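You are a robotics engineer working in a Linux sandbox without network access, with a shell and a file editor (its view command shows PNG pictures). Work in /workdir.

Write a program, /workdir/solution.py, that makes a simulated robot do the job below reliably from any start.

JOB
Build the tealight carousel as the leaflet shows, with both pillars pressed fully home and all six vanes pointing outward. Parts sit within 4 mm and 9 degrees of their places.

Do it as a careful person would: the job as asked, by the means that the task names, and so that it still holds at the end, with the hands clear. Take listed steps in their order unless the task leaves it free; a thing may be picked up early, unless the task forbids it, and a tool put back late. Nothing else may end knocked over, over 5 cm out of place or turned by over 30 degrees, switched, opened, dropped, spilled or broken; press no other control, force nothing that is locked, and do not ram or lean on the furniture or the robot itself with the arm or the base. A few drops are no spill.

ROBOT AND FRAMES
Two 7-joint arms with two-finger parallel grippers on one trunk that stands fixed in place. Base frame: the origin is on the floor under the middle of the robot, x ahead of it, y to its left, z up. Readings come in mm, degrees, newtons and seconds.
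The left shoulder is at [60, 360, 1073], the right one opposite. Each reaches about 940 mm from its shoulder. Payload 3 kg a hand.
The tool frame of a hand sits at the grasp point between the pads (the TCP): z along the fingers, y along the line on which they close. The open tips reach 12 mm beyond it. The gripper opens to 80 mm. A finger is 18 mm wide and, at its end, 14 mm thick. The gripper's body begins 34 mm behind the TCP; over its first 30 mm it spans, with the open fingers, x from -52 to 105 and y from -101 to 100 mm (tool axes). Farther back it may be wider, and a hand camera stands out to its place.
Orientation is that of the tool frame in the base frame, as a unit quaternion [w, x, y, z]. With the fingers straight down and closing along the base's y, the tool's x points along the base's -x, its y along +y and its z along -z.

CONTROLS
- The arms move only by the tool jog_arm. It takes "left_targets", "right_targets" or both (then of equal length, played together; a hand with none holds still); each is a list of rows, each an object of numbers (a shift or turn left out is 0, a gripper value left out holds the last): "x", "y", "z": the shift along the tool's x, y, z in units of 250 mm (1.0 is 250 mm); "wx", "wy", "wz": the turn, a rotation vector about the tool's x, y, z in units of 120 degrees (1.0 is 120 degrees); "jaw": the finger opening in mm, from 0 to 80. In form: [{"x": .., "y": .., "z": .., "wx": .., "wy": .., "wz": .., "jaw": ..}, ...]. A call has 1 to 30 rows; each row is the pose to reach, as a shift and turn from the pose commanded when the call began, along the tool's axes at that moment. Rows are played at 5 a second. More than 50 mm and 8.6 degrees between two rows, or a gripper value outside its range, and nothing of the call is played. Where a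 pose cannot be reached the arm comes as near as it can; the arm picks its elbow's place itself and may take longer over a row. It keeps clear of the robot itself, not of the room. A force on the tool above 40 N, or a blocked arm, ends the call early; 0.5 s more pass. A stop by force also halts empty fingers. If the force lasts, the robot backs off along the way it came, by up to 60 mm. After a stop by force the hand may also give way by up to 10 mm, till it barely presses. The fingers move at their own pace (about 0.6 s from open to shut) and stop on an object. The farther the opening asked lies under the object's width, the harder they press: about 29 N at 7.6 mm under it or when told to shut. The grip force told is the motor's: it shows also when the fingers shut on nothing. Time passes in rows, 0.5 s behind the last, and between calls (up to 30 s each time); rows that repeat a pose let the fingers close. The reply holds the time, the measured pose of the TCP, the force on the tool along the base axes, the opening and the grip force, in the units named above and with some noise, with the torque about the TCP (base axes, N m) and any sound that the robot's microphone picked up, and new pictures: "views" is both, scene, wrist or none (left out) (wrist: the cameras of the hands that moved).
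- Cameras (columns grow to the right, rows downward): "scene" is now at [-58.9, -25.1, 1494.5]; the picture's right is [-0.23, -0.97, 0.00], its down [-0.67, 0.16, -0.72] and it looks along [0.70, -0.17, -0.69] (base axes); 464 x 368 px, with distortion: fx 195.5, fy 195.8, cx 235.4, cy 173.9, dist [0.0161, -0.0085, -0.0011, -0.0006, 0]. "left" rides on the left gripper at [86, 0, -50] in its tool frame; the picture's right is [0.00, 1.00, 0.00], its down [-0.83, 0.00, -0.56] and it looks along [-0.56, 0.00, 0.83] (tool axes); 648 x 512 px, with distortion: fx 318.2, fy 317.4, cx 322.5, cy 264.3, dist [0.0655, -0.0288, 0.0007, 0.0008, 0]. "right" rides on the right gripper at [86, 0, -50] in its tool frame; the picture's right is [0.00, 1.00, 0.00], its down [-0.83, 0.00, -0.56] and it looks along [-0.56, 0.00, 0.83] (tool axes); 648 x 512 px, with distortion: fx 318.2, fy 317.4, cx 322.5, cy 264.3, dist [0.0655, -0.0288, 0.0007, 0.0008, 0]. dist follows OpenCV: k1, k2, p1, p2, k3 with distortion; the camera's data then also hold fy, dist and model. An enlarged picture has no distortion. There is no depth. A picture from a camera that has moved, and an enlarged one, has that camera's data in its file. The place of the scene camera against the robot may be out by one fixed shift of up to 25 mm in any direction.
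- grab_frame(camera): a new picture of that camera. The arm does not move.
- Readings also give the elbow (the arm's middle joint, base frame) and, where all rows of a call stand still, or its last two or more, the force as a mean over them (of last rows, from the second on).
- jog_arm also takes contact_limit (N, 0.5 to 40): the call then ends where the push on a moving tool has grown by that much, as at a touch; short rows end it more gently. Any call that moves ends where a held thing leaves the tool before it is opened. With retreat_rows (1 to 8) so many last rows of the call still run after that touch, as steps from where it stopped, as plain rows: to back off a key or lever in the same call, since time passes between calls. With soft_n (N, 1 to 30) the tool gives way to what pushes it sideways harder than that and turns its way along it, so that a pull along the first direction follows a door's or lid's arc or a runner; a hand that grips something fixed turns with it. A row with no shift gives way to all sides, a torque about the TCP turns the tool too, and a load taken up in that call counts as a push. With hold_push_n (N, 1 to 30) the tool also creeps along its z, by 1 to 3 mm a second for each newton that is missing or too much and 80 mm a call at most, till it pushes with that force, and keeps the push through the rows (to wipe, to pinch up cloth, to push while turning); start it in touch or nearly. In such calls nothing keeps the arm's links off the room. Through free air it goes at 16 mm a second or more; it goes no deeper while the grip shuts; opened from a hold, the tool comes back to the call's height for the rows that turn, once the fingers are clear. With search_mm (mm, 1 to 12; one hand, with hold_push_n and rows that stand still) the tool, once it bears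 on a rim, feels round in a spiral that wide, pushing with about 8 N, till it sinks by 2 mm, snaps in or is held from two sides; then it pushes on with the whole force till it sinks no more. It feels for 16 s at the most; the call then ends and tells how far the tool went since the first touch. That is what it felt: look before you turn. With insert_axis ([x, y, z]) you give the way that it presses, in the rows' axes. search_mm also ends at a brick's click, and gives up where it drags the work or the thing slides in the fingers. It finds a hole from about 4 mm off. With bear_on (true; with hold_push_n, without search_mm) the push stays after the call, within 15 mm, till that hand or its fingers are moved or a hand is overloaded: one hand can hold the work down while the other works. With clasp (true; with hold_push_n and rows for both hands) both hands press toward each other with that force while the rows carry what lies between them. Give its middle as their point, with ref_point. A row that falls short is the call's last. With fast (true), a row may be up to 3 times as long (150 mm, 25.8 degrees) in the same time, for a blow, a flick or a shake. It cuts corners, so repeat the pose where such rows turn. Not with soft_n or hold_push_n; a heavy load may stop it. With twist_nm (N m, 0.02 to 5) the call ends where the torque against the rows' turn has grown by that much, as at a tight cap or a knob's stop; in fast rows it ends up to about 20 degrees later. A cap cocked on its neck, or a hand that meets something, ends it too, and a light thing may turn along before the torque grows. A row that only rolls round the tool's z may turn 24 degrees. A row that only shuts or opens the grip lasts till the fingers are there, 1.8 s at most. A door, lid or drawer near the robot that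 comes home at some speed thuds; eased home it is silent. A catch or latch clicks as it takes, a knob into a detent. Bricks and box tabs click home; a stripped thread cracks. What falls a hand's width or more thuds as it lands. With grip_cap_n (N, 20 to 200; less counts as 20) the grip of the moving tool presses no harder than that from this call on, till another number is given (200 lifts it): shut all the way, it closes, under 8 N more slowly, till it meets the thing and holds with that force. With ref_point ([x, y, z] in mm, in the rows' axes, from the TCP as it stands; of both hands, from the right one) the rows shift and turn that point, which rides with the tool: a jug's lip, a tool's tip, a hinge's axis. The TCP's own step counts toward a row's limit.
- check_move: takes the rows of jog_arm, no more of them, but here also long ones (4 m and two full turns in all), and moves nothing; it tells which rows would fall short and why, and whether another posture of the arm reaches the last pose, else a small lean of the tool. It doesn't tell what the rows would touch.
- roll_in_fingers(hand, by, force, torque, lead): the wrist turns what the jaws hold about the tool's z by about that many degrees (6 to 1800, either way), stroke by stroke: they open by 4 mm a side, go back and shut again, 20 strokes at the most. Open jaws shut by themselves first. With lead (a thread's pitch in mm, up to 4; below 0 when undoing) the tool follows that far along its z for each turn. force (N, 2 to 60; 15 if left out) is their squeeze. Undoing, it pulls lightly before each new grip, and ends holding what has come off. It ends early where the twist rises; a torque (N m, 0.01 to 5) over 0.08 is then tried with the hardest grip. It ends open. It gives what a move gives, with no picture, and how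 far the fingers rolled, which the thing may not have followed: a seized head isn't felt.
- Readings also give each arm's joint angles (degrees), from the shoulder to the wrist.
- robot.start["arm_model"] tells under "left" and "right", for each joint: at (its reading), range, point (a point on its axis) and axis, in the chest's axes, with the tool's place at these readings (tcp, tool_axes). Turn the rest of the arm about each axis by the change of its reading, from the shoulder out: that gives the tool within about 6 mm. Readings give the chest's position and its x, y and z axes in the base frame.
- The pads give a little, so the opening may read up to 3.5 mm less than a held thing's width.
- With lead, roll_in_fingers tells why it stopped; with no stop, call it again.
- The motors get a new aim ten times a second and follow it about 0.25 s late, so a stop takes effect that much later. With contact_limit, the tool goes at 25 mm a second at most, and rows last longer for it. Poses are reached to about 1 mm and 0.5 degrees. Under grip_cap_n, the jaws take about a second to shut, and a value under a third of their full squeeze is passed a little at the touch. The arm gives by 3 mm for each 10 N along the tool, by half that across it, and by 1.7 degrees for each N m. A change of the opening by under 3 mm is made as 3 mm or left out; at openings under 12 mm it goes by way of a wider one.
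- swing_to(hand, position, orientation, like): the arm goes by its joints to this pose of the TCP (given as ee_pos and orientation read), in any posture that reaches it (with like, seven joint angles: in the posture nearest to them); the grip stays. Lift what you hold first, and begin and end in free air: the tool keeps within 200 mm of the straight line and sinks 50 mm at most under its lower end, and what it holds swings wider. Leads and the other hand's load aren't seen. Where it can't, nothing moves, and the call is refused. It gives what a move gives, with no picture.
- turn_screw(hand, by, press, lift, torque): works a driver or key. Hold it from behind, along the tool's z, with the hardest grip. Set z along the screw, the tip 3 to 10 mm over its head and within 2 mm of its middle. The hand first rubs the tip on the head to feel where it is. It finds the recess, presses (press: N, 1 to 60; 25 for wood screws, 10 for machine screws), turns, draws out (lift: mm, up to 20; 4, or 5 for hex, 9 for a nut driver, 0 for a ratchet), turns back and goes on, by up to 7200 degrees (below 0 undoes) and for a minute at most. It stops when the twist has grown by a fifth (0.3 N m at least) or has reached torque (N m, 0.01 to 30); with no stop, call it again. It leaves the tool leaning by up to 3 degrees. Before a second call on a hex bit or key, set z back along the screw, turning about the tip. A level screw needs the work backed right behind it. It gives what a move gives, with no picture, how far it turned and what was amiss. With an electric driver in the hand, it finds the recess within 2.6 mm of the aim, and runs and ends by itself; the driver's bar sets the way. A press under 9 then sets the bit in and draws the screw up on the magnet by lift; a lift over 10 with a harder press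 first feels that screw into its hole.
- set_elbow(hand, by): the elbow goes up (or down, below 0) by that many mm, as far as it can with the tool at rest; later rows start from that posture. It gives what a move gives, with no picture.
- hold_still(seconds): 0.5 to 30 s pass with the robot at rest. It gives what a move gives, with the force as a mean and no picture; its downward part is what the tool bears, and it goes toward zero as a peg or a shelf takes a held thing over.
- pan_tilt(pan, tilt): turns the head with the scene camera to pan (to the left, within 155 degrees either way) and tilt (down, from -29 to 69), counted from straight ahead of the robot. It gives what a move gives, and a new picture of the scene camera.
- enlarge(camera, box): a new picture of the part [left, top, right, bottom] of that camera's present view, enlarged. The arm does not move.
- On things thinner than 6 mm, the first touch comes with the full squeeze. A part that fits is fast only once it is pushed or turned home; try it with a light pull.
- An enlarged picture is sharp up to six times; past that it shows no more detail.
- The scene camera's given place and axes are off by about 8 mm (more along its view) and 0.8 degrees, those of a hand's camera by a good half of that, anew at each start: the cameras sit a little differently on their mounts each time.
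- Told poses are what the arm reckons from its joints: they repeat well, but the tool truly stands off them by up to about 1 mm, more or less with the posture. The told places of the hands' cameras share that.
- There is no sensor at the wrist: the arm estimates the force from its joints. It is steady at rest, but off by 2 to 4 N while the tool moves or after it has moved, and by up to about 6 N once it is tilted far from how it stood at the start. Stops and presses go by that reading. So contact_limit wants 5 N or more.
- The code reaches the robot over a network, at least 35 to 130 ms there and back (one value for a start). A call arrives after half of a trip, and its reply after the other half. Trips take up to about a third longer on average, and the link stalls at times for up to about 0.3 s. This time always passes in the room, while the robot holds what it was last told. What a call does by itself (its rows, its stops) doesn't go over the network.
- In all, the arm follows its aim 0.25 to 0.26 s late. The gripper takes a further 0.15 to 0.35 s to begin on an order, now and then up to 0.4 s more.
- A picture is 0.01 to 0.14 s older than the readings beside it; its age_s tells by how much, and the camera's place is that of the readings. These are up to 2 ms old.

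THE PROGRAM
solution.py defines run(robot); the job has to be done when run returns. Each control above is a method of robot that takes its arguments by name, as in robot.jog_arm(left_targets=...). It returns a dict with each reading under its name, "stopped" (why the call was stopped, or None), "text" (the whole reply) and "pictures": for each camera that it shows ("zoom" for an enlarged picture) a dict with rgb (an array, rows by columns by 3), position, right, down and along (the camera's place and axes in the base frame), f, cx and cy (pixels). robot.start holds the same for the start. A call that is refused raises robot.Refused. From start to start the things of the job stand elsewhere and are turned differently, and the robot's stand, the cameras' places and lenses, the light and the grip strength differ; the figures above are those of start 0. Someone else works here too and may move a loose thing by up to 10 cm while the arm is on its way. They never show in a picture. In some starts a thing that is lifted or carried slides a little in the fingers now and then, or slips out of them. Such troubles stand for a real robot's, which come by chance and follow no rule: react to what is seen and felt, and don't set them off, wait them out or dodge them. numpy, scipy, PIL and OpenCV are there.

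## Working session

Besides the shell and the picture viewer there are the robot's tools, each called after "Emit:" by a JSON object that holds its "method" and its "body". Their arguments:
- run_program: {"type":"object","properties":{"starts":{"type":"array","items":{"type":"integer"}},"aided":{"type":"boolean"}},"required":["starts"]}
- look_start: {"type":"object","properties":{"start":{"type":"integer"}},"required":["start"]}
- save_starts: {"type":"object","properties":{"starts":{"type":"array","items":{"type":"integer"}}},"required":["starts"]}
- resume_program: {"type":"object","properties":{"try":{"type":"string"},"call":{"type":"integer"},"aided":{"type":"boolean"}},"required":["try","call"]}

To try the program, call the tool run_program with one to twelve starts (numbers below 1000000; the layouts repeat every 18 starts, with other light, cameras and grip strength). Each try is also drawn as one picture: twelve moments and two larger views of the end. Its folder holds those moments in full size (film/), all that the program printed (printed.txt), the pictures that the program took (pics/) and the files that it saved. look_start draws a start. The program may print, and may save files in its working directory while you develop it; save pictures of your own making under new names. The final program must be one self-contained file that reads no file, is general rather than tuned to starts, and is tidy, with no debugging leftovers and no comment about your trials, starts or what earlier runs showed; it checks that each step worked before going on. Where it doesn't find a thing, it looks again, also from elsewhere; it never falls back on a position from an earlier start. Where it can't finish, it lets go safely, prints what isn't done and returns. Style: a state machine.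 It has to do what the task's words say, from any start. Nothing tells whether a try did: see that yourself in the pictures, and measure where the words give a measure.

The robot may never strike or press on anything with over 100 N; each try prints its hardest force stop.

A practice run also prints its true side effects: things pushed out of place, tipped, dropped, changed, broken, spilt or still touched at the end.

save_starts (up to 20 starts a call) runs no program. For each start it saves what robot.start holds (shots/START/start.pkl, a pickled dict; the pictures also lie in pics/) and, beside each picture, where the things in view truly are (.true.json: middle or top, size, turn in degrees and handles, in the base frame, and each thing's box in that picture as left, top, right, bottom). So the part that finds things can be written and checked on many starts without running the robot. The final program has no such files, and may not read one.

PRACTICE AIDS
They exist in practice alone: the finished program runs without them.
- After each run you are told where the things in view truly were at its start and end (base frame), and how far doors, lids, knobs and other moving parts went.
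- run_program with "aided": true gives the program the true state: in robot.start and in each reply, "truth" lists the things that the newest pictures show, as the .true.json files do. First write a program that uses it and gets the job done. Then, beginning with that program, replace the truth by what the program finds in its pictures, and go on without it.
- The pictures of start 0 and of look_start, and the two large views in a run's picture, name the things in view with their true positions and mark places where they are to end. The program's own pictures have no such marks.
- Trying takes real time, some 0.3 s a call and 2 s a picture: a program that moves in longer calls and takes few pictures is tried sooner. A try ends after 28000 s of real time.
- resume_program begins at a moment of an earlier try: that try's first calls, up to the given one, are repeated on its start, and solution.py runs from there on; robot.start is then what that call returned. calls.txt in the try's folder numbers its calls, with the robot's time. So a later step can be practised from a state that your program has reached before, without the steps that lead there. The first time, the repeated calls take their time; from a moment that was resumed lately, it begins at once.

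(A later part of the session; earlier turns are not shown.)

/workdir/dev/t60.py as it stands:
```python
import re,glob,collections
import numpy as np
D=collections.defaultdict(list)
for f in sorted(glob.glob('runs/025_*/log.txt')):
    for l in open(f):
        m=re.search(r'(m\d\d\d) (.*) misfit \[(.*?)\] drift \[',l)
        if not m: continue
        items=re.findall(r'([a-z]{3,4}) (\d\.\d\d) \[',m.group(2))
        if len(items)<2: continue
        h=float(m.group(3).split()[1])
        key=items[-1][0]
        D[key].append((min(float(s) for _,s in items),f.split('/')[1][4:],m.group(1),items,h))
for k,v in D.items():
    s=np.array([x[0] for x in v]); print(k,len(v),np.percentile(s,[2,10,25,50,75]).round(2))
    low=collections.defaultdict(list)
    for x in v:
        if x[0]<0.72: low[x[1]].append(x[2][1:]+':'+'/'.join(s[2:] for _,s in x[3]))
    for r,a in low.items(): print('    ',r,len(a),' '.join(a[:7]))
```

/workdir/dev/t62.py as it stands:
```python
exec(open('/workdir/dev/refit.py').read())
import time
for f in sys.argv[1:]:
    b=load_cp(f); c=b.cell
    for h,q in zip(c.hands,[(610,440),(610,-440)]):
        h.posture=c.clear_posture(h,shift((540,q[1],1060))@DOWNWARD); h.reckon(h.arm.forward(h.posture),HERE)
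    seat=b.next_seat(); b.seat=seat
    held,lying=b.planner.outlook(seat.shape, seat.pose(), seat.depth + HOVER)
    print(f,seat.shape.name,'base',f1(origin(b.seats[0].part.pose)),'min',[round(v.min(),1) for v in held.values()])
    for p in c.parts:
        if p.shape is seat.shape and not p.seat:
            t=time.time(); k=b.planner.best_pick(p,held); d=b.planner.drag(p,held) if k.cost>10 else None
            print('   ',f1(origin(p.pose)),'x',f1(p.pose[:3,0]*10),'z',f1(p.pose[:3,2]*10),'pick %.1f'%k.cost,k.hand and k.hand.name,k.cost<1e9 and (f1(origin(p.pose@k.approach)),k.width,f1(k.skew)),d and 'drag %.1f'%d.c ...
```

Emit:
{"method": "run_program", "body": {"starts": [0,2,4,6,9,11,12,14,15,16]}}

```text
start 0: the program ran to its end; ended at 1620 s after 1001 calls; force stops 0; side effects: none; picture: runs/026_start0/film.png
truly, at the start (base frame, mm): carousel base middle [802.0, -254.0, 755.0], turned -94.0 degrees; scented tealight middle [701.0, 109.0, 748.0], turned 33.0 degrees; scented tealight middle [748.0, 41.0, 748.0], turned 115.0 degrees; scented tealight middle [675.0, -94.0, 748.0], turned 69.0 degrees; scented tealight middle [593.0, -102.0, 748.0], turned 77.0 degrees; finial middle [647.0, -279.0, 753.0], turned 134.0 degrees; fir tree middle [688.0, 31.0, 772.0], turned -124.0 degrees; finial middle [659.0, -461.0, 753.0], turned 107.0 degrees; fir tree middle [854.0, 57.0, 772.0], turned 159.0 degrees; turntable middle [873.0, -137.0, 833.0], turned -87.0 degrees; cross beam middle [600.0, -245.0, 745.0], turned -90.0 degrees; rotor hub middle [615.0, 105.0, 760.0], turned -40.0 degrees; vane middle [648.0, -203.0, 750.0], turned 65.0 degrees; vane middle [724.0, -570.0, 750.0], turned -18.0 degrees; vane middle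 [724.0, -454.0, 764.0], turned -90.0 degrees; vane middle [776.0, -454.0, 764.0], turned -90.0 degrees
truly, at the end (base frame, mm): carousel base middle [802.0, -254.0, 755.0], turned -94.0 degrees; scented tealight middle [744.0, -210.0, 772.0], turned 3.0 degrees; scented tealight middle [738.0, -290.0, 772.0], turned -155.0 degrees; scented tealight middle [859.0, -299.0, 772.0], turned -5.0 degrees; scented tealight middle [866.0, -219.0, 772.0], turned -82.0 degrees; finial middle [797.0, -326.0, 915.0], turned 163.0 degrees; fir tree middle [832.0, -255.0, 802.0], turned 28.0 degrees; finial middle [808.0, -182.0, 915.0], turned 107.0 degrees; fir tree middle [772.0, -253.0, 802.0], turned -24.0 degrees; turntable middle [802.0, -254.0, 849.0], turned 88.0 degrees; cross beam middle [803.0, -253.0, 897.0], turned 86.0 degrees; rotor hub middle [803.0, -253.0, 958.0], turned -93.0 degrees; vane middle [806.0, -188.0, 954.0], turned 87.0 degrees; vane middle [861.0, -224.0, 954.0], turned 27.0 degrees; vane middle [744.0, -283.0, 954.0], turned -153.0 degrees; vane middle [857.0, -289.0, 954.0], turned -33.0 degrees
555 While in state 'approach': the finial is not where it was.
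1001 The carousel is built.
1001 end; real 1558 s, cpu 315 s, mishaps 1

start 2: the program ran to its end; ended at 1458 s after 910 calls; force stops 0; side effects: none; picture: runs/026_start2/film.png
truly, at the start (base frame, mm): carousel base middle [818.0, -261.0, 755.0], turned 83.0 degrees; scented tealight middle [648.0, -100.0, 748.0], turned 48.0 degrees; scented tealight middle [705.0, 44.0, 748.0], turned -167.0 degrees; scented tealight middle [637.0, 114.0, 748.0], turned -112.0 degrees; scented tealight middle [573.0, -88.0, 748.0], turned 51.0 degrees; finial middle [658.0, -348.0, 753.0], turned 1.0 degrees; fir tree middle [775.0, -93.0, 772.0], turned -16.0 degrees; finial middle [563.0, -227.0, 753.0], turned -26.0 degrees; fir tree middle [841.0, 38.0, 772.0], turned -147.0 degrees; turntable middle [863.0, -131.0, 833.0], turned -169.0 degrees; cross beam middle [616.0, -236.0, 745.0], turned -99.0 degrees; rotor hub middle [621.0, 7.0, 760.0], turned -87.0 degrees; vane middle [581.0, -344.0, 750.0], turned 62.0 degrees; vane middle [672.0, -453.0, 764.0], turned -90.0 degrees; vane middle [724.0, -453.0, 764.0], turned -90.0 degrees; vane middle [776.0, -453.0, 764.0], turned -90.0 degrees
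truly, at the end (base frame, mm): carousel base middle [818.0, -261.0, 755.0], turned 83.0 degrees; scented tealight middle [873.0, -309.0, 772.0], turned -47.0 degrees; scented tealight middle [763.0, -213.0, 772.0], turned -64.0 degrees; scented tealight middle [753.0, -293.0, 772.0], turned -138.0 degrees; scented tealight middle [883.0, -229.0, 772.0], turned -90.0 degrees; finial middle [810.0, -332.0, 915.0], turned 33.0 degrees; fir tree middle [848.0, -265.0, 802.0], turned 28.0 degrees; finial middle [828.0, -189.0, 915.0], turned -35.0 degrees; fir tree middle [789.0, -258.0, 802.0], turned 123.0 degrees; turntable middle [818.0, -261.0, 849.0], turned 83.0 degrees; cross beam middle [819.0, -261.0, 897.0], turned -97.0 degrees; rotor hub middle [819.0, -261.0, 958.0], turned -96.0 degrees; vane middle [878.0, -235.0, 954.0], turned 24.0 degrees; vane middle [759.0, -287.0, 954.0], turned -156.0 degrees; vane middle [811.0, -326.0, 954.0], turned -96.0 degrees; vane middle [871.0, -299.0, 954.0], turned -36.0 degrees
549 While in state 'approach': the hub is not where it was.
910 The carousel is built.
910 end; real 1358 s, cpu 230 s, mishaps 1

start 4: the program ran to its end; ended at 1491 s after 920 calls; force stops 0; side effects: none; picture: runs/026_start4/film.png
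truly, at the start (base frame, mm): carousel base middle [813.0, -252.0, 755.0], turned -97.0 degrees; scented tealight middle [604.0, -128.0, 748.0], turned 100.0 degrees; scented tealight middle [683.0, -104.0, 748.0], turned -80.0 degrees; scented tealight middle [741.0, -100.0, 748.0], turned -93.0 degrees; scented tealight middle [665.0, -170.0, 748.0], turned -83.0 degrees; finial middle [564.0, 42.0, 753.0], turned 144.0 degrees; fir tree middle [886.0, 60.0, 772.0], turned 138.0 degrees; finial middle [667.0, -306.0, 753.0], turned 83.0 degrees; fir tree middle [632.0, -1.0, 772.0], turned 64.0 degrees; turntable middle [841.0, -111.0, 833.0], turned -154.0 degrees; cross beam middle [604.0, -257.0, 745.0], turned -94.0 degrees; rotor hub middle [633.0, 65.0, 760.0], turned 89.0 degrees; vane middle [620.0, -453.0, 764.0], turned -90.0 degrees; vane middle [573.0, -211.0, 745.0], turned 34.0 degrees; vane middle [760.0, -525.0, 750.0], turned -88.0 degrees; vane middle [621.0, -567.0, 750.0], turned -4.0 degrees
truly, at the end (base frame, mm): carousel base middle [813.0, -252.0, 755.0], turned -97.0 degrees; scented tealight middle [878.0, -221.0, 772.0], turned 10.0 degrees; scented tealight middle [869.0, -299.0, 772.0], turned -150.0 degrees; scented tealight middle [757.0, -204.0, 772.0], turned -171.0 degrees; scented tealight middle [746.0, -283.0, 772.0], turned -99.0 degrees; finial middle [804.0, -324.0, 915.0], turned 141.0 degrees; fir tree middle [783.0, -248.0, 802.0], turned -20.0 degrees; finial middle [823.0, -181.0, 915.0], turned 124.0 degrees; fir tree middle [843.0, -256.0, 802.0], turned -84.0 degrees; turntable middle [813.0, -252.0, 849.0], turned 82.0 degrees; cross beam middle [813.0, -252.0, 897.0], turned -97.0 degrees; rotor hub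 middle [813.0, -252.0, 958.0], turned 84.0 degrees; vane middle [760.0, -214.0, 954.0], turned 144.0 degrees; vane middle [753.0, -279.0, 954.0], turned -156.0 degrees; vane middle [866.0, -291.0, 954.0], turned -36.0 degrees; vane middle [873.0, -226.0, 954.0], turned 24.0 degrees
920 The carousel is built.
920 end; real 1396 s, cpu 250 s, mishaps 0

start 6: the program ran to its end; ended at 868 s after 525 calls; force stops 0; side effects: none; picture: runs/026_start6/film.png
truly, at the start (base frame, mm): carousel base middle [811.0, -263.0, 755.0], turned -91.0 degrees; scented tealight middle [668.0, -266.0, 748.0], turned -57.0 degrees; scented tealight middle [599.0, 112.0, 748.0], turned 157.0 degrees; scented tealight middle [646.0, -79.0, 748.0], turned -17.0 degrees; scented tealight middle [649.0, -195.0, 748.0], turned -76.0 degrees; finial middle [737.0, -104.0, 753.0], turned -166.0 degrees; fir tree middle [909.0, 101.0, 772.0], turned 63.0 degrees; finial middle [562.0, -49.0, 753.0], turned 53.0 degrees; fir tree middle [748.0, 69.0, 772.0], turned 39.0 degrees; turntable middle [859.0, -107.0, 833.0], turned 131.0 degrees; cross beam middle [595.0, -241.0, 745.0], turned -88.0 degrees; rotor hub middle [612.0, 34.0, 760.0], turned -174.0 degrees; vane middle [620.0, -454.0, 764.0], turned -90.0 degrees; vane middle [671.0, -509.0, 750.0], turned -103.0 degrees; vane middle [724.0, -454.0, 764.0], turned -90.0 degrees; vane middle [636.0, -367.0, 750.0], turned -30.0 degrees
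truly, at the end (base frame, mm): carousel base middle [811.0, -263.0, 755.0], turned -91.0 degrees; scented tealight middle [873.0, -224.0, 772.0], turned -70.0 degrees; scented tealight middle [751.0, -222.0, 772.0], turned 126.0 degrees; scented tealight middle [871.0, -305.0, 772.0], turned -101.0 degrees; scented tealight middle [749.0, -302.0, 772.0], turned -83.0 degrees; finial middle [738.0, -106.0, 753.0], turned -165.0 degrees; fir tree middle [720.0, -91.0, 752.0], turned -91.0 degrees; finial middle [562.0, -49.0, 753.0], turned 53.0 degrees; fir tree middle [841.0, -264.0, 802.0], turned -137.0 degrees; turntable middle [812.0, -264.0, 849.0], turned 91.0 degrees; cross beam middle [595.0, -241.0, 745.0], turned -88.0 degrees; rotor hub middle [612.0, 34.0, 760.0], turned -174.0 degrees; vane middle [620.0, -454.0, 764.0], turned -90.0 degrees; vane middle [671.0, -509.0, 750.0], turned -103.0 degrees; vane middle [724.0, -454.0, 764.0], turned -90.0 degrees; vane middle [636.0, -367.0, 750.0], turned -30.0 degrees
209 While in state 'put_down': the left hand has lost its load.
288 While in state 'choose': there is no way to get at a tree.
321 While in state 'choose': there is no way to get at a tree.
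355 While in state 'choose': there is no way to get at a tree.
388 While in state 'choose': there is no way to get at a tree.
424 While in state 'choose': there is no way to get at a tree.
460 While in state 'choose': there is no way to get at a tree.
492 While in state 'choose': there is no way to get at a tree.
525 While in state 'choose': there is no way to get at a tree.
525 end; real 836 s, cpu 171 s, mishaps 9

start 9: the program ran to its end; ended at 1419 s after 924 calls; force stops 0; side effects: none; picture: runs/026_start9/film.png
truly, at the start (base frame, mm): carousel base middle [773.0, -239.0, 755.0], turned -86.0 degrees; scented tealight middle [583.0, -80.0, 748.0], turned 107.0 degrees; scented tealight middle [728.0, 55.0, 748.0], turned -107.0 degrees; scented tealight middle [658.0, -91.0, 748.0], turned 43.0 degrees; scented tealight middle [641.0, 41.0, 748.0], turned 74.0 degrees; finial middle [741.0, -102.0, 753.0], turned -99.0 degrees; fir tree middle [621.0, 139.0, 772.0], turned 17.0 degrees; finial middle [784.0, -376.0, 753.0], turned 65.0 degrees; fir tree middle [608.0, -18.0, 772.0], turned 158.0 degrees; turntable middle [869.0, -110.0, 833.0], turned -31.0 degrees; cross beam middle [587.0, -206.0, 745.0], turned -94.0 degrees; rotor hub middle [881.0, 68.0, 760.0], turned 156.0 degrees; vane middle [830.0, -583.0, 750.0], turned -35.0 degrees; vane middle [672.0, -453.0, 764.0], turned -90.0 degrees; vane middle [562.0, -321.0, 750.0], turned 74.0 degrees; vane middle [776.0, -453.0, 764.0], turned -90.0 degrees
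truly, at the end (base frame, mm): carousel base middle [773.0, -239.0, 755.0], turned -86.0 degrees; scented tealight middle [715.0, -283.0, 772.0], turned 58.0 degrees; scented tealight middle [836.0, -275.0, 772.0], turned -112.0 degrees; scented tealight middle [709.0, -203.0, 772.0], turned 20.0 degrees; scented tealight middle [831.0, -195.0, 772.0], turned -178.0 degrees; finial middle [769.0, -166.0, 915.0], turned -81.0 degrees; fir tree middle [803.0, -238.0, 802.0], turned 105.0 degrees; finial middle [778.0, -310.0, 915.0], turned 60.0 degrees; fir tree middle [744.0, -240.0, 802.0], turned -173.0 degrees; turntable middle [774.0, -239.0, 849.0], turned -88.0 degrees; cross beam middle [774.0, -238.0, 897.0], turned -86.0 degrees; rotor hub middle [774.0, -238.0, 958.0], turned 156.0 degrees; vane middle [768.0, -173.0, 954.0], turned 96.0 degrees; vane middle [781.0, -303.0, 954.0], turned -84.0 degrees; vane middle [715.0, -211.0, 954.0], turned 156.0 degrees; vane middle [722.0, -276.0, 955.0], turned -144.0 degrees
924 The carousel is built.
924 end; real 1360 s, cpu 236 s, mishaps 0

start 11: the program ran to its end; ended at 1761 s after 1076 calls; force stops 0; side effects: none; picture: runs/026_start11/film.png
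truly, at the start (base frame, mm): carousel base middle [800.0, -245.0, 755.0], turned -90.0 degrees; scented tealight middle [656.0, -325.0, 748.0], turned 38.0 degrees; scented tealight middle [573.0, -52.0, 748.0], turned -157.0 degrees; scented tealight middle [881.0, 82.0, 748.0], turned 137.0 degrees; scented tealight middle [658.0, -172.0, 748.0], turned -80.0 degrees; finial middle [555.0, -321.0, 753.0], turned 18.0 degrees; fir tree middle [642.0, 74.0, 772.0], turned -165.0 degrees; finial middle [810.0, -378.0, 753.0], turned 3.0 degrees; fir tree middle [638.0, -54.0, 772.0], turned 97.0 degrees; turntable middle [865.0, -25.0, 848.0], turned -90.0 degrees; cross beam middle [600.0, -245.0, 745.0], turned -90.0 degrees; rotor hub middle [709.0, -97.0, 760.0], turned -179.0 degrees; vane middle [602.0, -505.0, 750.0], turned -108.0 degrees; vane middle [756.0, -579.0, 750.0], turned 3.0 degrees; vane middle [724.0, -453.0, 764.0], turned -90.0 degrees; vane middle [776.0, -453.0, 764.0], turned -90.0 degrees
truly, at the end (base frame, mm): carousel base middle [800.0, -245.0, 755.0], turned -90.0 degrees; scented tealight middle [861.0, -205.0, 772.0], turned 157.0 degrees; scented tealight middle [739.0, -206.0, 772.0], turned -144.0 degrees; scented tealight middle [862.0, -285.0, 772.0], turned 72.0 degrees; scented tealight middle [739.0, -285.0, 772.0], turned -94.0 degrees; finial middle [800.0, -316.0, 915.0], turned 67.0 degrees; fir tree middle [770.0, -247.0, 802.0], turned -135.0 degrees; finial middle [800.0, -172.0, 915.0], turned 5.0 degrees; fir tree middle [830.0, -242.0, 802.0], turned -169.0 degrees; turntable middle [800.0, -244.0, 849.0], turned 94.0 degrees; cross beam middle [800.0, -244.0, 897.0], turned -90.0 degrees; rotor hub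 middle [800.0, -243.0, 958.0], turned 152.0 degrees; vane middle [856.0, -209.0, 954.0], turned 32.0 degrees; vane middle [798.0, -178.0, 953.0], turned 92.0 degrees; vane middle [803.0, -309.0, 955.0], turned -88.0 degrees; vane middle [745.0, -278.0, 955.0], turned -148.0 degrees
132 While in state 'choose': there is no way to get at a tealight.
167 While in state 'choose': there is no way to get at a tealight.
210 While in state 'drag': the tealight is not where it was.
1076 The carousel is built.
1076 end; real 1639 s, cpu 361 s, mishaps 3

start 12: the program ran to its end; ended at 1469 s after 943 calls; force stops 0; side effects: none; picture: runs/026_start12/film.png
truly, at the start (base frame, mm): carousel base middle [823.0, -162.0, 755.0], turned -90.0 degrees; scented tealight middle [625.0, -18.0, 748.0], turned -69.0 degrees; scented tealight middle [769.0, -23.0, 748.0], turned -171.0 degrees; scented tealight middle [580.0, 137.0, 748.0], turned -23.0 degrees; scented tealight middle [668.0, -125.0, 748.0], turned -79.0 degrees; finial middle [617.0, -525.0, 753.0], turned 46.0 degrees; fir tree middle [609.0, 41.0, 772.0], turned -90.0 degrees; finial middle [729.0, -297.0, 753.0], turned 176.0 degrees; fir tree middle [777.0, 67.0, 772.0], turned -14.0 degrees; turntable middle [930.0, 140.0, 833.0], turned -100.0 degrees; cross beam middle [589.0, -196.0, 745.0], turned -85.0 degrees; rotor hub middle [662.0, 108.0, 760.0], turned 92.0 degrees; vane middle [620.0, -403.0, 764.0], turned -90.0 degrees; vane middle [672.0, -403.0, 764.0], turned -90.0 degrees; vane middle [724.0, -403.0, 764.0], turned -90.0 degrees; vane middle [571.0, -281.0, 750.0], turned 74.0 degrees
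truly, at the end (base frame, mm): carousel base middle [823.0, -162.0, 755.0], turned -90.0 degrees; scented tealight middle [885.0, -123.0, 772.0], turned -163.0 degrees; scented tealight middle [763.0, -122.0, 772.0], turned -169.0 degrees; scented tealight middle [762.0, -202.0, 772.0], turned -50.0 degrees; scented tealight middle [884.0, -203.0, 772.0], turned -152.0 degrees; finial middle [825.0, -89.0, 915.0], turned -171.0 degrees; fir tree middle [853.0, -160.0, 802.0], turned 133.0 degrees; finial middle [824.0, -233.0, 915.0], turned -171.0 degrees; fir tree middle [794.0, -163.0, 802.0], turned -133.0 degrees; turntable middle [824.0, -161.0, 849.0], turned 93.0 degrees; cross beam middle [825.0, -161.0, 897.0], turned 89.0 degrees; rotor hub middle [826.0, -159.0, 958.0], turned 30.0 degrees; vane middle [769.0, -127.0, 954.0], turned 150.0 degrees; vane middle [770.0, -193.0, 955.0], turned -150.0 degrees; vane middle [826.0, -225.0, 955.0], turned -90.0 degrees; vane middle [883.0, -192.0, 954.0], turned -30.0 degrees
943 The carousel is built.
943 end; real 1394 s, cpu 251 s, mishaps 0

start 14: the program ran to its end; ended at 1400 s after 849 calls; force stops 0; side effects: none; picture: runs/026_start14/film.png
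truly, at the start (base frame, mm): carousel base middle [803.0, -246.0, 755.0], turned -91.0 degrees; scented tealight middle [615.0, -95.0, 748.0], turned -92.0 degrees; scented tealight middle [761.0, 59.0, 748.0], turned -125.0 degrees; scented tealight middle [595.0, 120.0, 748.0], turned -81.0 degrees; scented tealight middle [707.0, -88.0, 748.0], turned -120.0 degrees; finial middle [780.0, -114.0, 753.0], turned 4.0 degrees; fir tree middle [689.0, 41.0, 772.0], turned 147.0 degrees; finial middle [568.0, -404.0, 753.0], turned -131.0 degrees; fir tree middle [686.0, 105.0, 772.0], turned 63.0 degrees; turntable middle [865.0, -25.0, 848.0], turned -90.0 degrees; cross beam middle [628.0, -239.0, 745.0], turned -78.0 degrees; rotor hub middle [618.0, 15.0, 760.0], turned -95.0 degrees; vane middle [620.0, -454.0, 764.0], turned -90.0 degrees; vane middle [672.0, -454.0, 764.0], turned -90.0 degrees; vane middle [724.0, -454.0, 764.0], turned -90.0 degrees; vane middle [819.0, -526.0, 750.0], turned -101.0 degrees
truly, at the end (base frame, mm): carousel base middle [803.0, -246.0, 755.0], turned -91.0 degrees; scented tealight middle [865.0, -206.0, 772.0], turned 172.0 degrees; scented tealight middle [864.0, -286.0, 772.0], turned -71.0 degrees; scented tealight middle [743.0, -204.0, 772.0], turned -80.0 degrees; scented tealight middle [741.0, -284.0, 772.0], turned -143.0 degrees; finial middle [805.0, -172.0, 915.0], turned 24.0 degrees; fir tree middle [773.0, -246.0, 802.0], turned 131.0 degrees; finial middle [802.0, -316.0, 915.0], turned -75.0 degrees; fir tree middle [833.0, -244.0, 802.0], turned 150.0 degrees; turntable middle [803.0, -245.0, 849.0], turned 92.0 degrees; cross beam middle [803.0, -244.0, 897.0], turned -91.0 degrees; rotor hub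 middle [803.0, -244.0, 958.0], turned -149.0 degrees; vane middle [804.0, -309.0, 955.0], turned -89.0 degrees; vane middle [747.0, -278.0, 954.0], turned -149.0 degrees; vane middle [746.0, -212.0, 954.0], turned 151.0 degrees; vane middle [860.0, -276.0, 954.0], turned -29.0 degrees
849 The carousel is built.
849 end; real 1370 s, cpu 248 s, mishaps 0

start 15: the program ran to its end; ended at 1582 s after 988 calls; force stops 0; side effects: none; picture: runs/026_start15/film.png
truly, at the start (base frame, mm): carousel base middle [808.0, -218.0, 755.0], turned -88.0 degrees; scented tealight middle [619.0, 86.0, 748.0], turned -29.0 degrees; scented tealight middle [779.0, -33.0, 748.0], turned 10.0 degrees; scented tealight middle [867.0, -24.0, 748.0], turned 40.0 degrees; scented tealight middle [654.0, -184.0, 748.0], turned -96.0 degrees; finial middle [771.0, 86.0, 753.0], turned 121.0 degrees; fir tree middle [679.0, -36.0, 772.0], turned 111.0 degrees; finial middle [664.0, -315.0, 753.0], turned 73.0 degrees; fir tree middle [741.0, 139.0, 772.0], turned 12.0 degrees; turntable middle [879.0, 115.0, 845.0], turned -70.0 degrees; cross beam middle [603.0, -166.0, 745.0], turned -88.0 degrees; rotor hub middle [609.0, -3.0, 760.0], turned -160.0 degrees; vane middle [608.0, -482.0, 750.0], turned 67.0 degrees; vane middle [658.0, -440.0, 750.0], turned -105.0 degrees; vane middle [561.0, -156.0, 750.0], turned 63.0 degrees; vane middle [577.0, -266.0, 750.0], turned 59.0 degrees
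truly, at the end (base frame, mm): carousel base middle [808.0, -218.0, 755.0], turned -88.0 degrees; scented tealight middle [748.0, -260.0, 772.0], turned -57.0 degrees; scented tealight middle [868.0, -176.0, 772.0], turned -79.0 degrees; scented tealight middle [746.0, -180.0, 772.0], turned -77.0 degrees; scented tealight middle [870.0, -256.0, 772.0], turned -112.0 degrees; finial middle [806.0, -146.0, 915.0], turned 175.0 degrees; fir tree middle [779.0, -221.0, 802.0], turned 17.0 degrees; finial middle [812.0, -290.0, 915.0], turned 99.0 degrees; fir tree middle [838.0, -215.0, 802.0], turned 131.0 degrees; turntable middle [808.0, -218.0, 849.0], turned 95.0 degrees; cross beam middle [809.0, -218.0, 897.0], turned 92.0 degrees; rotor hub middle [809.0, -218.0, 958.0], turned 153.0 degrees; vane middle [864.0, -183.0, 954.0], turned 33.0 degrees; vane middle [812.0, -283.0, 954.0], turned -88.0 degrees; vane middle [754.0, -253.0, 954.0], turned -147.0 degrees; vane middle [806.0, -153.0, 954.0], turned 93.0 degrees
988 The carousel is built.
988 end; real 1417 s, cpu 241 s, mishaps 0

start 16: the program ran to its end; ended at 1681 s after 1027 calls; force stops 0; side effects: none; picture: runs/026_start16/film.png
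truly, at the start (base frame, mm): carousel base middle [806.0, -274.0, 755.0], turned -89.0 degrees; scented tealight middle [591.0, -89.0, 748.0], turned 21.0 degrees; scented tealight middle [775.0, -116.0, 748.0], turned -105.0 degrees; scented tealight middle [718.0, 80.0, 748.0], turned -65.0 degrees; scented tealight middle [689.0, -124.0, 748.0], turned -167.0 degrees; finial middle [630.0, -8.0, 753.0], turned 128.0 degrees; fir tree middle [568.0, 6.0, 772.0], turned -14.0 degrees; finial middle [674.0, -474.0, 753.0], turned 87.0 degrees; fir tree middle [811.0, 72.0, 772.0], turned 109.0 degrees; turntable middle [865.0, -25.0, 848.0], turned -90.0 degrees; cross beam middle [588.0, -254.0, 745.0], turned -84.0 degrees; rotor hub middle [603.0, 75.0, 760.0], turned 87.0 degrees; vane middle [674.0, -220.0, 750.0], turned 69.0 degrees; vane middle [565.0, -324.0, 750.0], turned 86.0 degrees; vane middle [611.0, -492.0, 750.0], turned 100.0 degrees; vane middle [776.0, -454.0, 764.0], turned -90.0 degrees
truly, at the end (base frame, mm): carousel base middle [806.0, -274.0, 755.0], turned -89.0 degrees; scented tealight middle [746.0, -316.0, 772.0], turned -2.0 degrees; scented tealight middle [867.0, -233.0, 772.0], turned -130.0 degrees; scented tealight middle [868.0, -314.0, 772.0], turned -97.0 degrees; scented tealight middle [745.0, -236.0, 772.0], turned -170.0 degrees; finial middle [805.0, -203.0, 915.0], turned 170.0 degrees; fir tree middle [836.0, -274.0, 802.0], turned -131.0 degrees; fir tree middle [777.0, -275.0, 802.0], turned -17.0 degrees; turntable middle [806.0, -274.0, 849.0], turned 91.0 degrees; cross beam middle [806.0, -275.0, 897.0], turned -89.0 degrees; rotor hub middle [806.0, -274.0, 958.0], turned 30.0 degrees; vane middle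 [863.0, -307.0, 954.0], turned -30.0 degrees; vane middle [806.0, -340.0, 954.0], turned -90.0 degrees; vane middle [750.0, -242.0, 954.0], turned 150.0 degrees; vane middle [749.0, -307.0, 954.0], turned -150.0 degrees; vane middle [806.0, -209.0, 954.0], turned 90.0 degrees
1027 The carousel is built.
1027 end; real 1574 s, cpu 328 s, mishaps 0
```

```bash
cd /workdir && ls runs/026_start12 | grep -v "^m[0-9]\|^cp\|^sv" ; ls runs/026_start12/film | head -20; awk '$1>=180 && $1<=292 || $1=="While"' runs/026_start6/log.txt | grep -v LEG | cut -c1-200 | head -40; grep -c mend runs/026_*/log.txt | tr '\n' ' '; for s in 0 12 14; do tail -4 runs/026_start$s/log.txt; done
```

```text
calls.txt
film
film.png
legs.pkl
log.txt
pics
printed.txt
solution.py
swings.pkl
00_0s.png
01_37s.png
02_114s.png
03_162s.png
04_255s.png
05_351s.png
06_543s.png
07_744s.png
08_917s.png
09_1073s.png
10_1323s.png
11_1469s.png
182  291s    sag left tool [-0.2 0.9 0.4 -0.2 0.4 -0.1] there [-1.0 0.4 -0.1]
184  291s    m023 base 0.77 [0.2 0.1 0.0 -0.0 -0.0 -0.2] | turn 0.90 [0.1 -0.0 -0.1 -0.1 -0.1 -0.0] misfit [2.2 46.3 1.0] drift [0.3 -0.2 0.1]
188  296s    m024 base 0.80 [0.0 0.2 -0.0 -0.0 -0.0 0.1] | turn 0.92 [-0.0 -0.0 0.0 -0.0 0.0 0.0] misfit [0.4 24.8 0.0] drift [0.3 -0.1 0.2]
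189  301s    slide right off [-0.4 0.3 1.3 0.1 0.1 0.1] F [-1.1 0.0 -1.4] [-0.8 -0.5 0.7]
194  306s    m025 base 0.82 [-0.0 0.3 0.1 -0.0 0.0 -0.1] | turn 0.96 [0.4 -0.0 -0.0 -0.1 0.1 -0.1] misfit [0.2 -0.1 0.1] drift [0.4 0.1 0.1]
194  306s APPROACH left tree cost 13.0 at [904.8 101.8 795.9] tilt 33 w 14.8 skew [-27.2 0.0 -0.0] part tilt 0
201  319s    m026 tree 0.79 [0.9 -0.6 0.2 0.4 -0.1 0.2] drift 
204  326s    slide left off [-0.3 0.3 -1.7 -0.0 0.0 0.0] F [-0.8 0.0 4.3] [-0.1 -0.8 0.4]
206  327s    m027 tree 0.62 [-0.0 0.0 -0.0 0.0 0.0 -0.0] drift 
206  327s PUT_DOWN left cost 6.3 opening 12.2
209  334s    SOUND jog_arm heard: thud, thud
209  334s    STOP jog_arm stopped in row 9 (left hand): the held thing left the tool
While in state 'put_down': the left hand has lost its load.
209  334s RECOVER 
209  334s SURVEY 
243  382s    confirm: gone [] moved []
243  382s    search tree colour 0.45 edges 0.91 doubt 0.12 [690.1 -93.6 758.1] tilt 102
243  382s    parts 20 seated 6 top 740.2 [795.0 -26.1 740.2]
243  382s APPROACH right tree cost 2.5 at [746.2 69.5 781.0] tilt 23 w 21.0 skew [11.4 0.0 -0.0] part tilt 1
249  406s    m028 tree 0.93 [-0.9 -0.1 0.1 -0.1 -0.2 -0.3] drift 
252  413s    slide right off [0.2 -0.8 -0.8 -0.0 0.0 0.0] F [-0.9 0.4 2.5] [-0.3 -0.1 -1.3]
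254  414s    m029 tree 0.85 [0.5 -0.9 0.7 -6.9 0.5 -0.1] drift 
254  414s INSERT right cost 0.5 opening 20.2
259  420s    sag right tool [0.2 -0.6 0.8 0.0 0.1 -0.0] there [0.1 -0.5 0.8]
263  428s    sag left tool [1.0 0.8 -0.0 0.0 0.2 -0.2] there [-0.2 0.9 -0.1]
265  428s    m030 turn 0.95 [-0.6 -0.2 0.2 -0.1 0.1 0.1] | tree 0.77 [-1.0 -0.0 0.7 -0.1 0.7 -0.0] misfit [1.6 31.2 1.1] drift [-0.3 -0.3 -0.1]
269  435s    m031 turn 0.94 [-0.1 0.2 0.0 -0.0 0.0 0.1] | tree 0.74 [0.1 0.0 -0.1 0.0 0.1 0.0] misfit [0.4 9.6 0.4] drift [-0.3 -0.1 -0.2]
270  440s    slide right off [0.2 0.3 0.9 0.5 0.2 0.1] F [-1.3 0.2 -0.8] [-0.9 -0.6 1.1]
275  445s    m032 turn 0.93 [0.4 -0.1 0.0 0.2 -1.2 -1.3] | tree 0.84 [0.0 0.0 0.0 -0.9 -1.9 -0.2] misfit [0.3 0.6 0.7] drift [-0.2 -0.2 -0.3]
275  445s SPIN 
280  452s    sag right tool [1.2 -0.7 1.2 -0.1 0.1 0.2] there [0.8 -0.9 1.1]
281  452s    m033 turn 0.91 [-0.1 0.1 0.1 -0.0 -0.0 0.2] drift 
288  470s    m034 turn 0.94 [1.1 -1.7 0.2 0.1 1.6 2.1] drift 
While in state 'choose': there is no way to get at a tree.
288  470s RECOVER 
288  470s SURVEY 
While in state 'choose': there is no way to get at a tree.
While in state 'choose': there is no way to get at a tree.
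While in state 'choose': there is no way to get at a tree.
While in state 'choose': there is no way to get at a tree.
runs/026_start0/log.txt:9 runs/026_start11/log.txt:16 runs/026_start12/log.txt:11 runs/026_start14/log.txt:13 runs/026_start15/log.txt:11 runs/026_start16/log.txt:14 runs/026_start2/log.txt:7 runs/026_start4/log.txt:3 runs/026_start6/log.txt:6 runs/026_start9/log.txt:10 1001 1620s    base [801.3 -254.6 754.8] tilt 0.8 yaw -93.7
1001 1620s    turntable [801.8 -254.3 848.6] tilt 0.3 yaw 177.5
1001 1620s    hub [802.4 -253.7 957.9] tilt 1.3 yaw -33.3
end; real 1558 s, cpu 315 s, mishaps 1
943 1469s    base [823.7 -162.6 755.3] tilt 0.4 yaw -90.3
943 1469s    turntable [825.1 -161.3 848.8] tilt 1.1 yaw -176.8
943 1469s    hub [826.5 -159.6 958.3] tilt 1.6 yaw -150.0
end; real 1394 s, cpu 251 s, mishaps 0
849 1400s    base [802.8 -245.6 755.0] tilt 0.4 yaw -91.1
849 1400s    turntable [803.3 -244.9 848.6] tilt 0.5 yaw 1.5
849 1400s    hub [803.5 -244.0 958.2] tilt 0.9 yaw -29.9
end; real 1370 s, cpu 248 s, mishaps 0
```

```bash
cd /workdir && python3 dev/t62.py runs/026_start6/cp288.pkl; python3 dev/t60.py | head -0; sed -i 's/025_/026_/' dev/t60.py; python3 dev/t60.py | grep -v "^   "; grep -c "STOP" runs/026_*/log.txt | cut -c10- | tr '\n' ' '; grep -c "STOP" runs/025_*/log.txt | cut -c10- | tr '\n' ' '
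```

```text
runs/026_start6/cp288.pkl tree base [810.7 -263.8 740.4] min [np.float64(3.7), np.float64(0.5)]
    [690.1 -93.6 758.1] x [2.1 0.2 9.8] z [9.8 0.7 -2.1] pick 117.8 left ('[705.8 -93.9 761.4]', np.float64(26.8), '[40.0 0.0 0.0]') drag inf False 4s
teal 135 [0.74 0.75 0.78 0.82 0.85]
turn 40 [0.75 0.77 0.8  0.8  0.83]
tree 64 [0.7  0.74 0.75 0.79 0.84]
pill 80 [0.72 0.74 0.76 0.79 0.82]
beam 49 [0.79 0.82 0.84 0.86 0.88]
fini 58 [0.8  0.81 0.86 0.88 0.91]
hub 30 [0.81 0.84 0.86 0.87 0.89]
vane 174 [0.79 0.82 0.85 0.87 0.89]
start0/log.txt:7 start11/log.txt:1 start12/log.txt:1 start14/log.txt:0 start15/log.txt:2 start16/log.txt:2 start2/log.txt:1 start4/log.txt:1 start6/log.txt:1 start9/log.txt:4 start0/log.txt:6 start10/log.txt:1 start11/log.txt:1 start12/log.txt:9 start14/log.txt:13 start15/log.txt:1 start16/log.txt:9 start2/log.txt:8 start4/log.txt:5 start6/log.txt:0 Exception ignored on flushing sys.stdout:
BrokenPipeError: [Errno 32] Broken pipe
```

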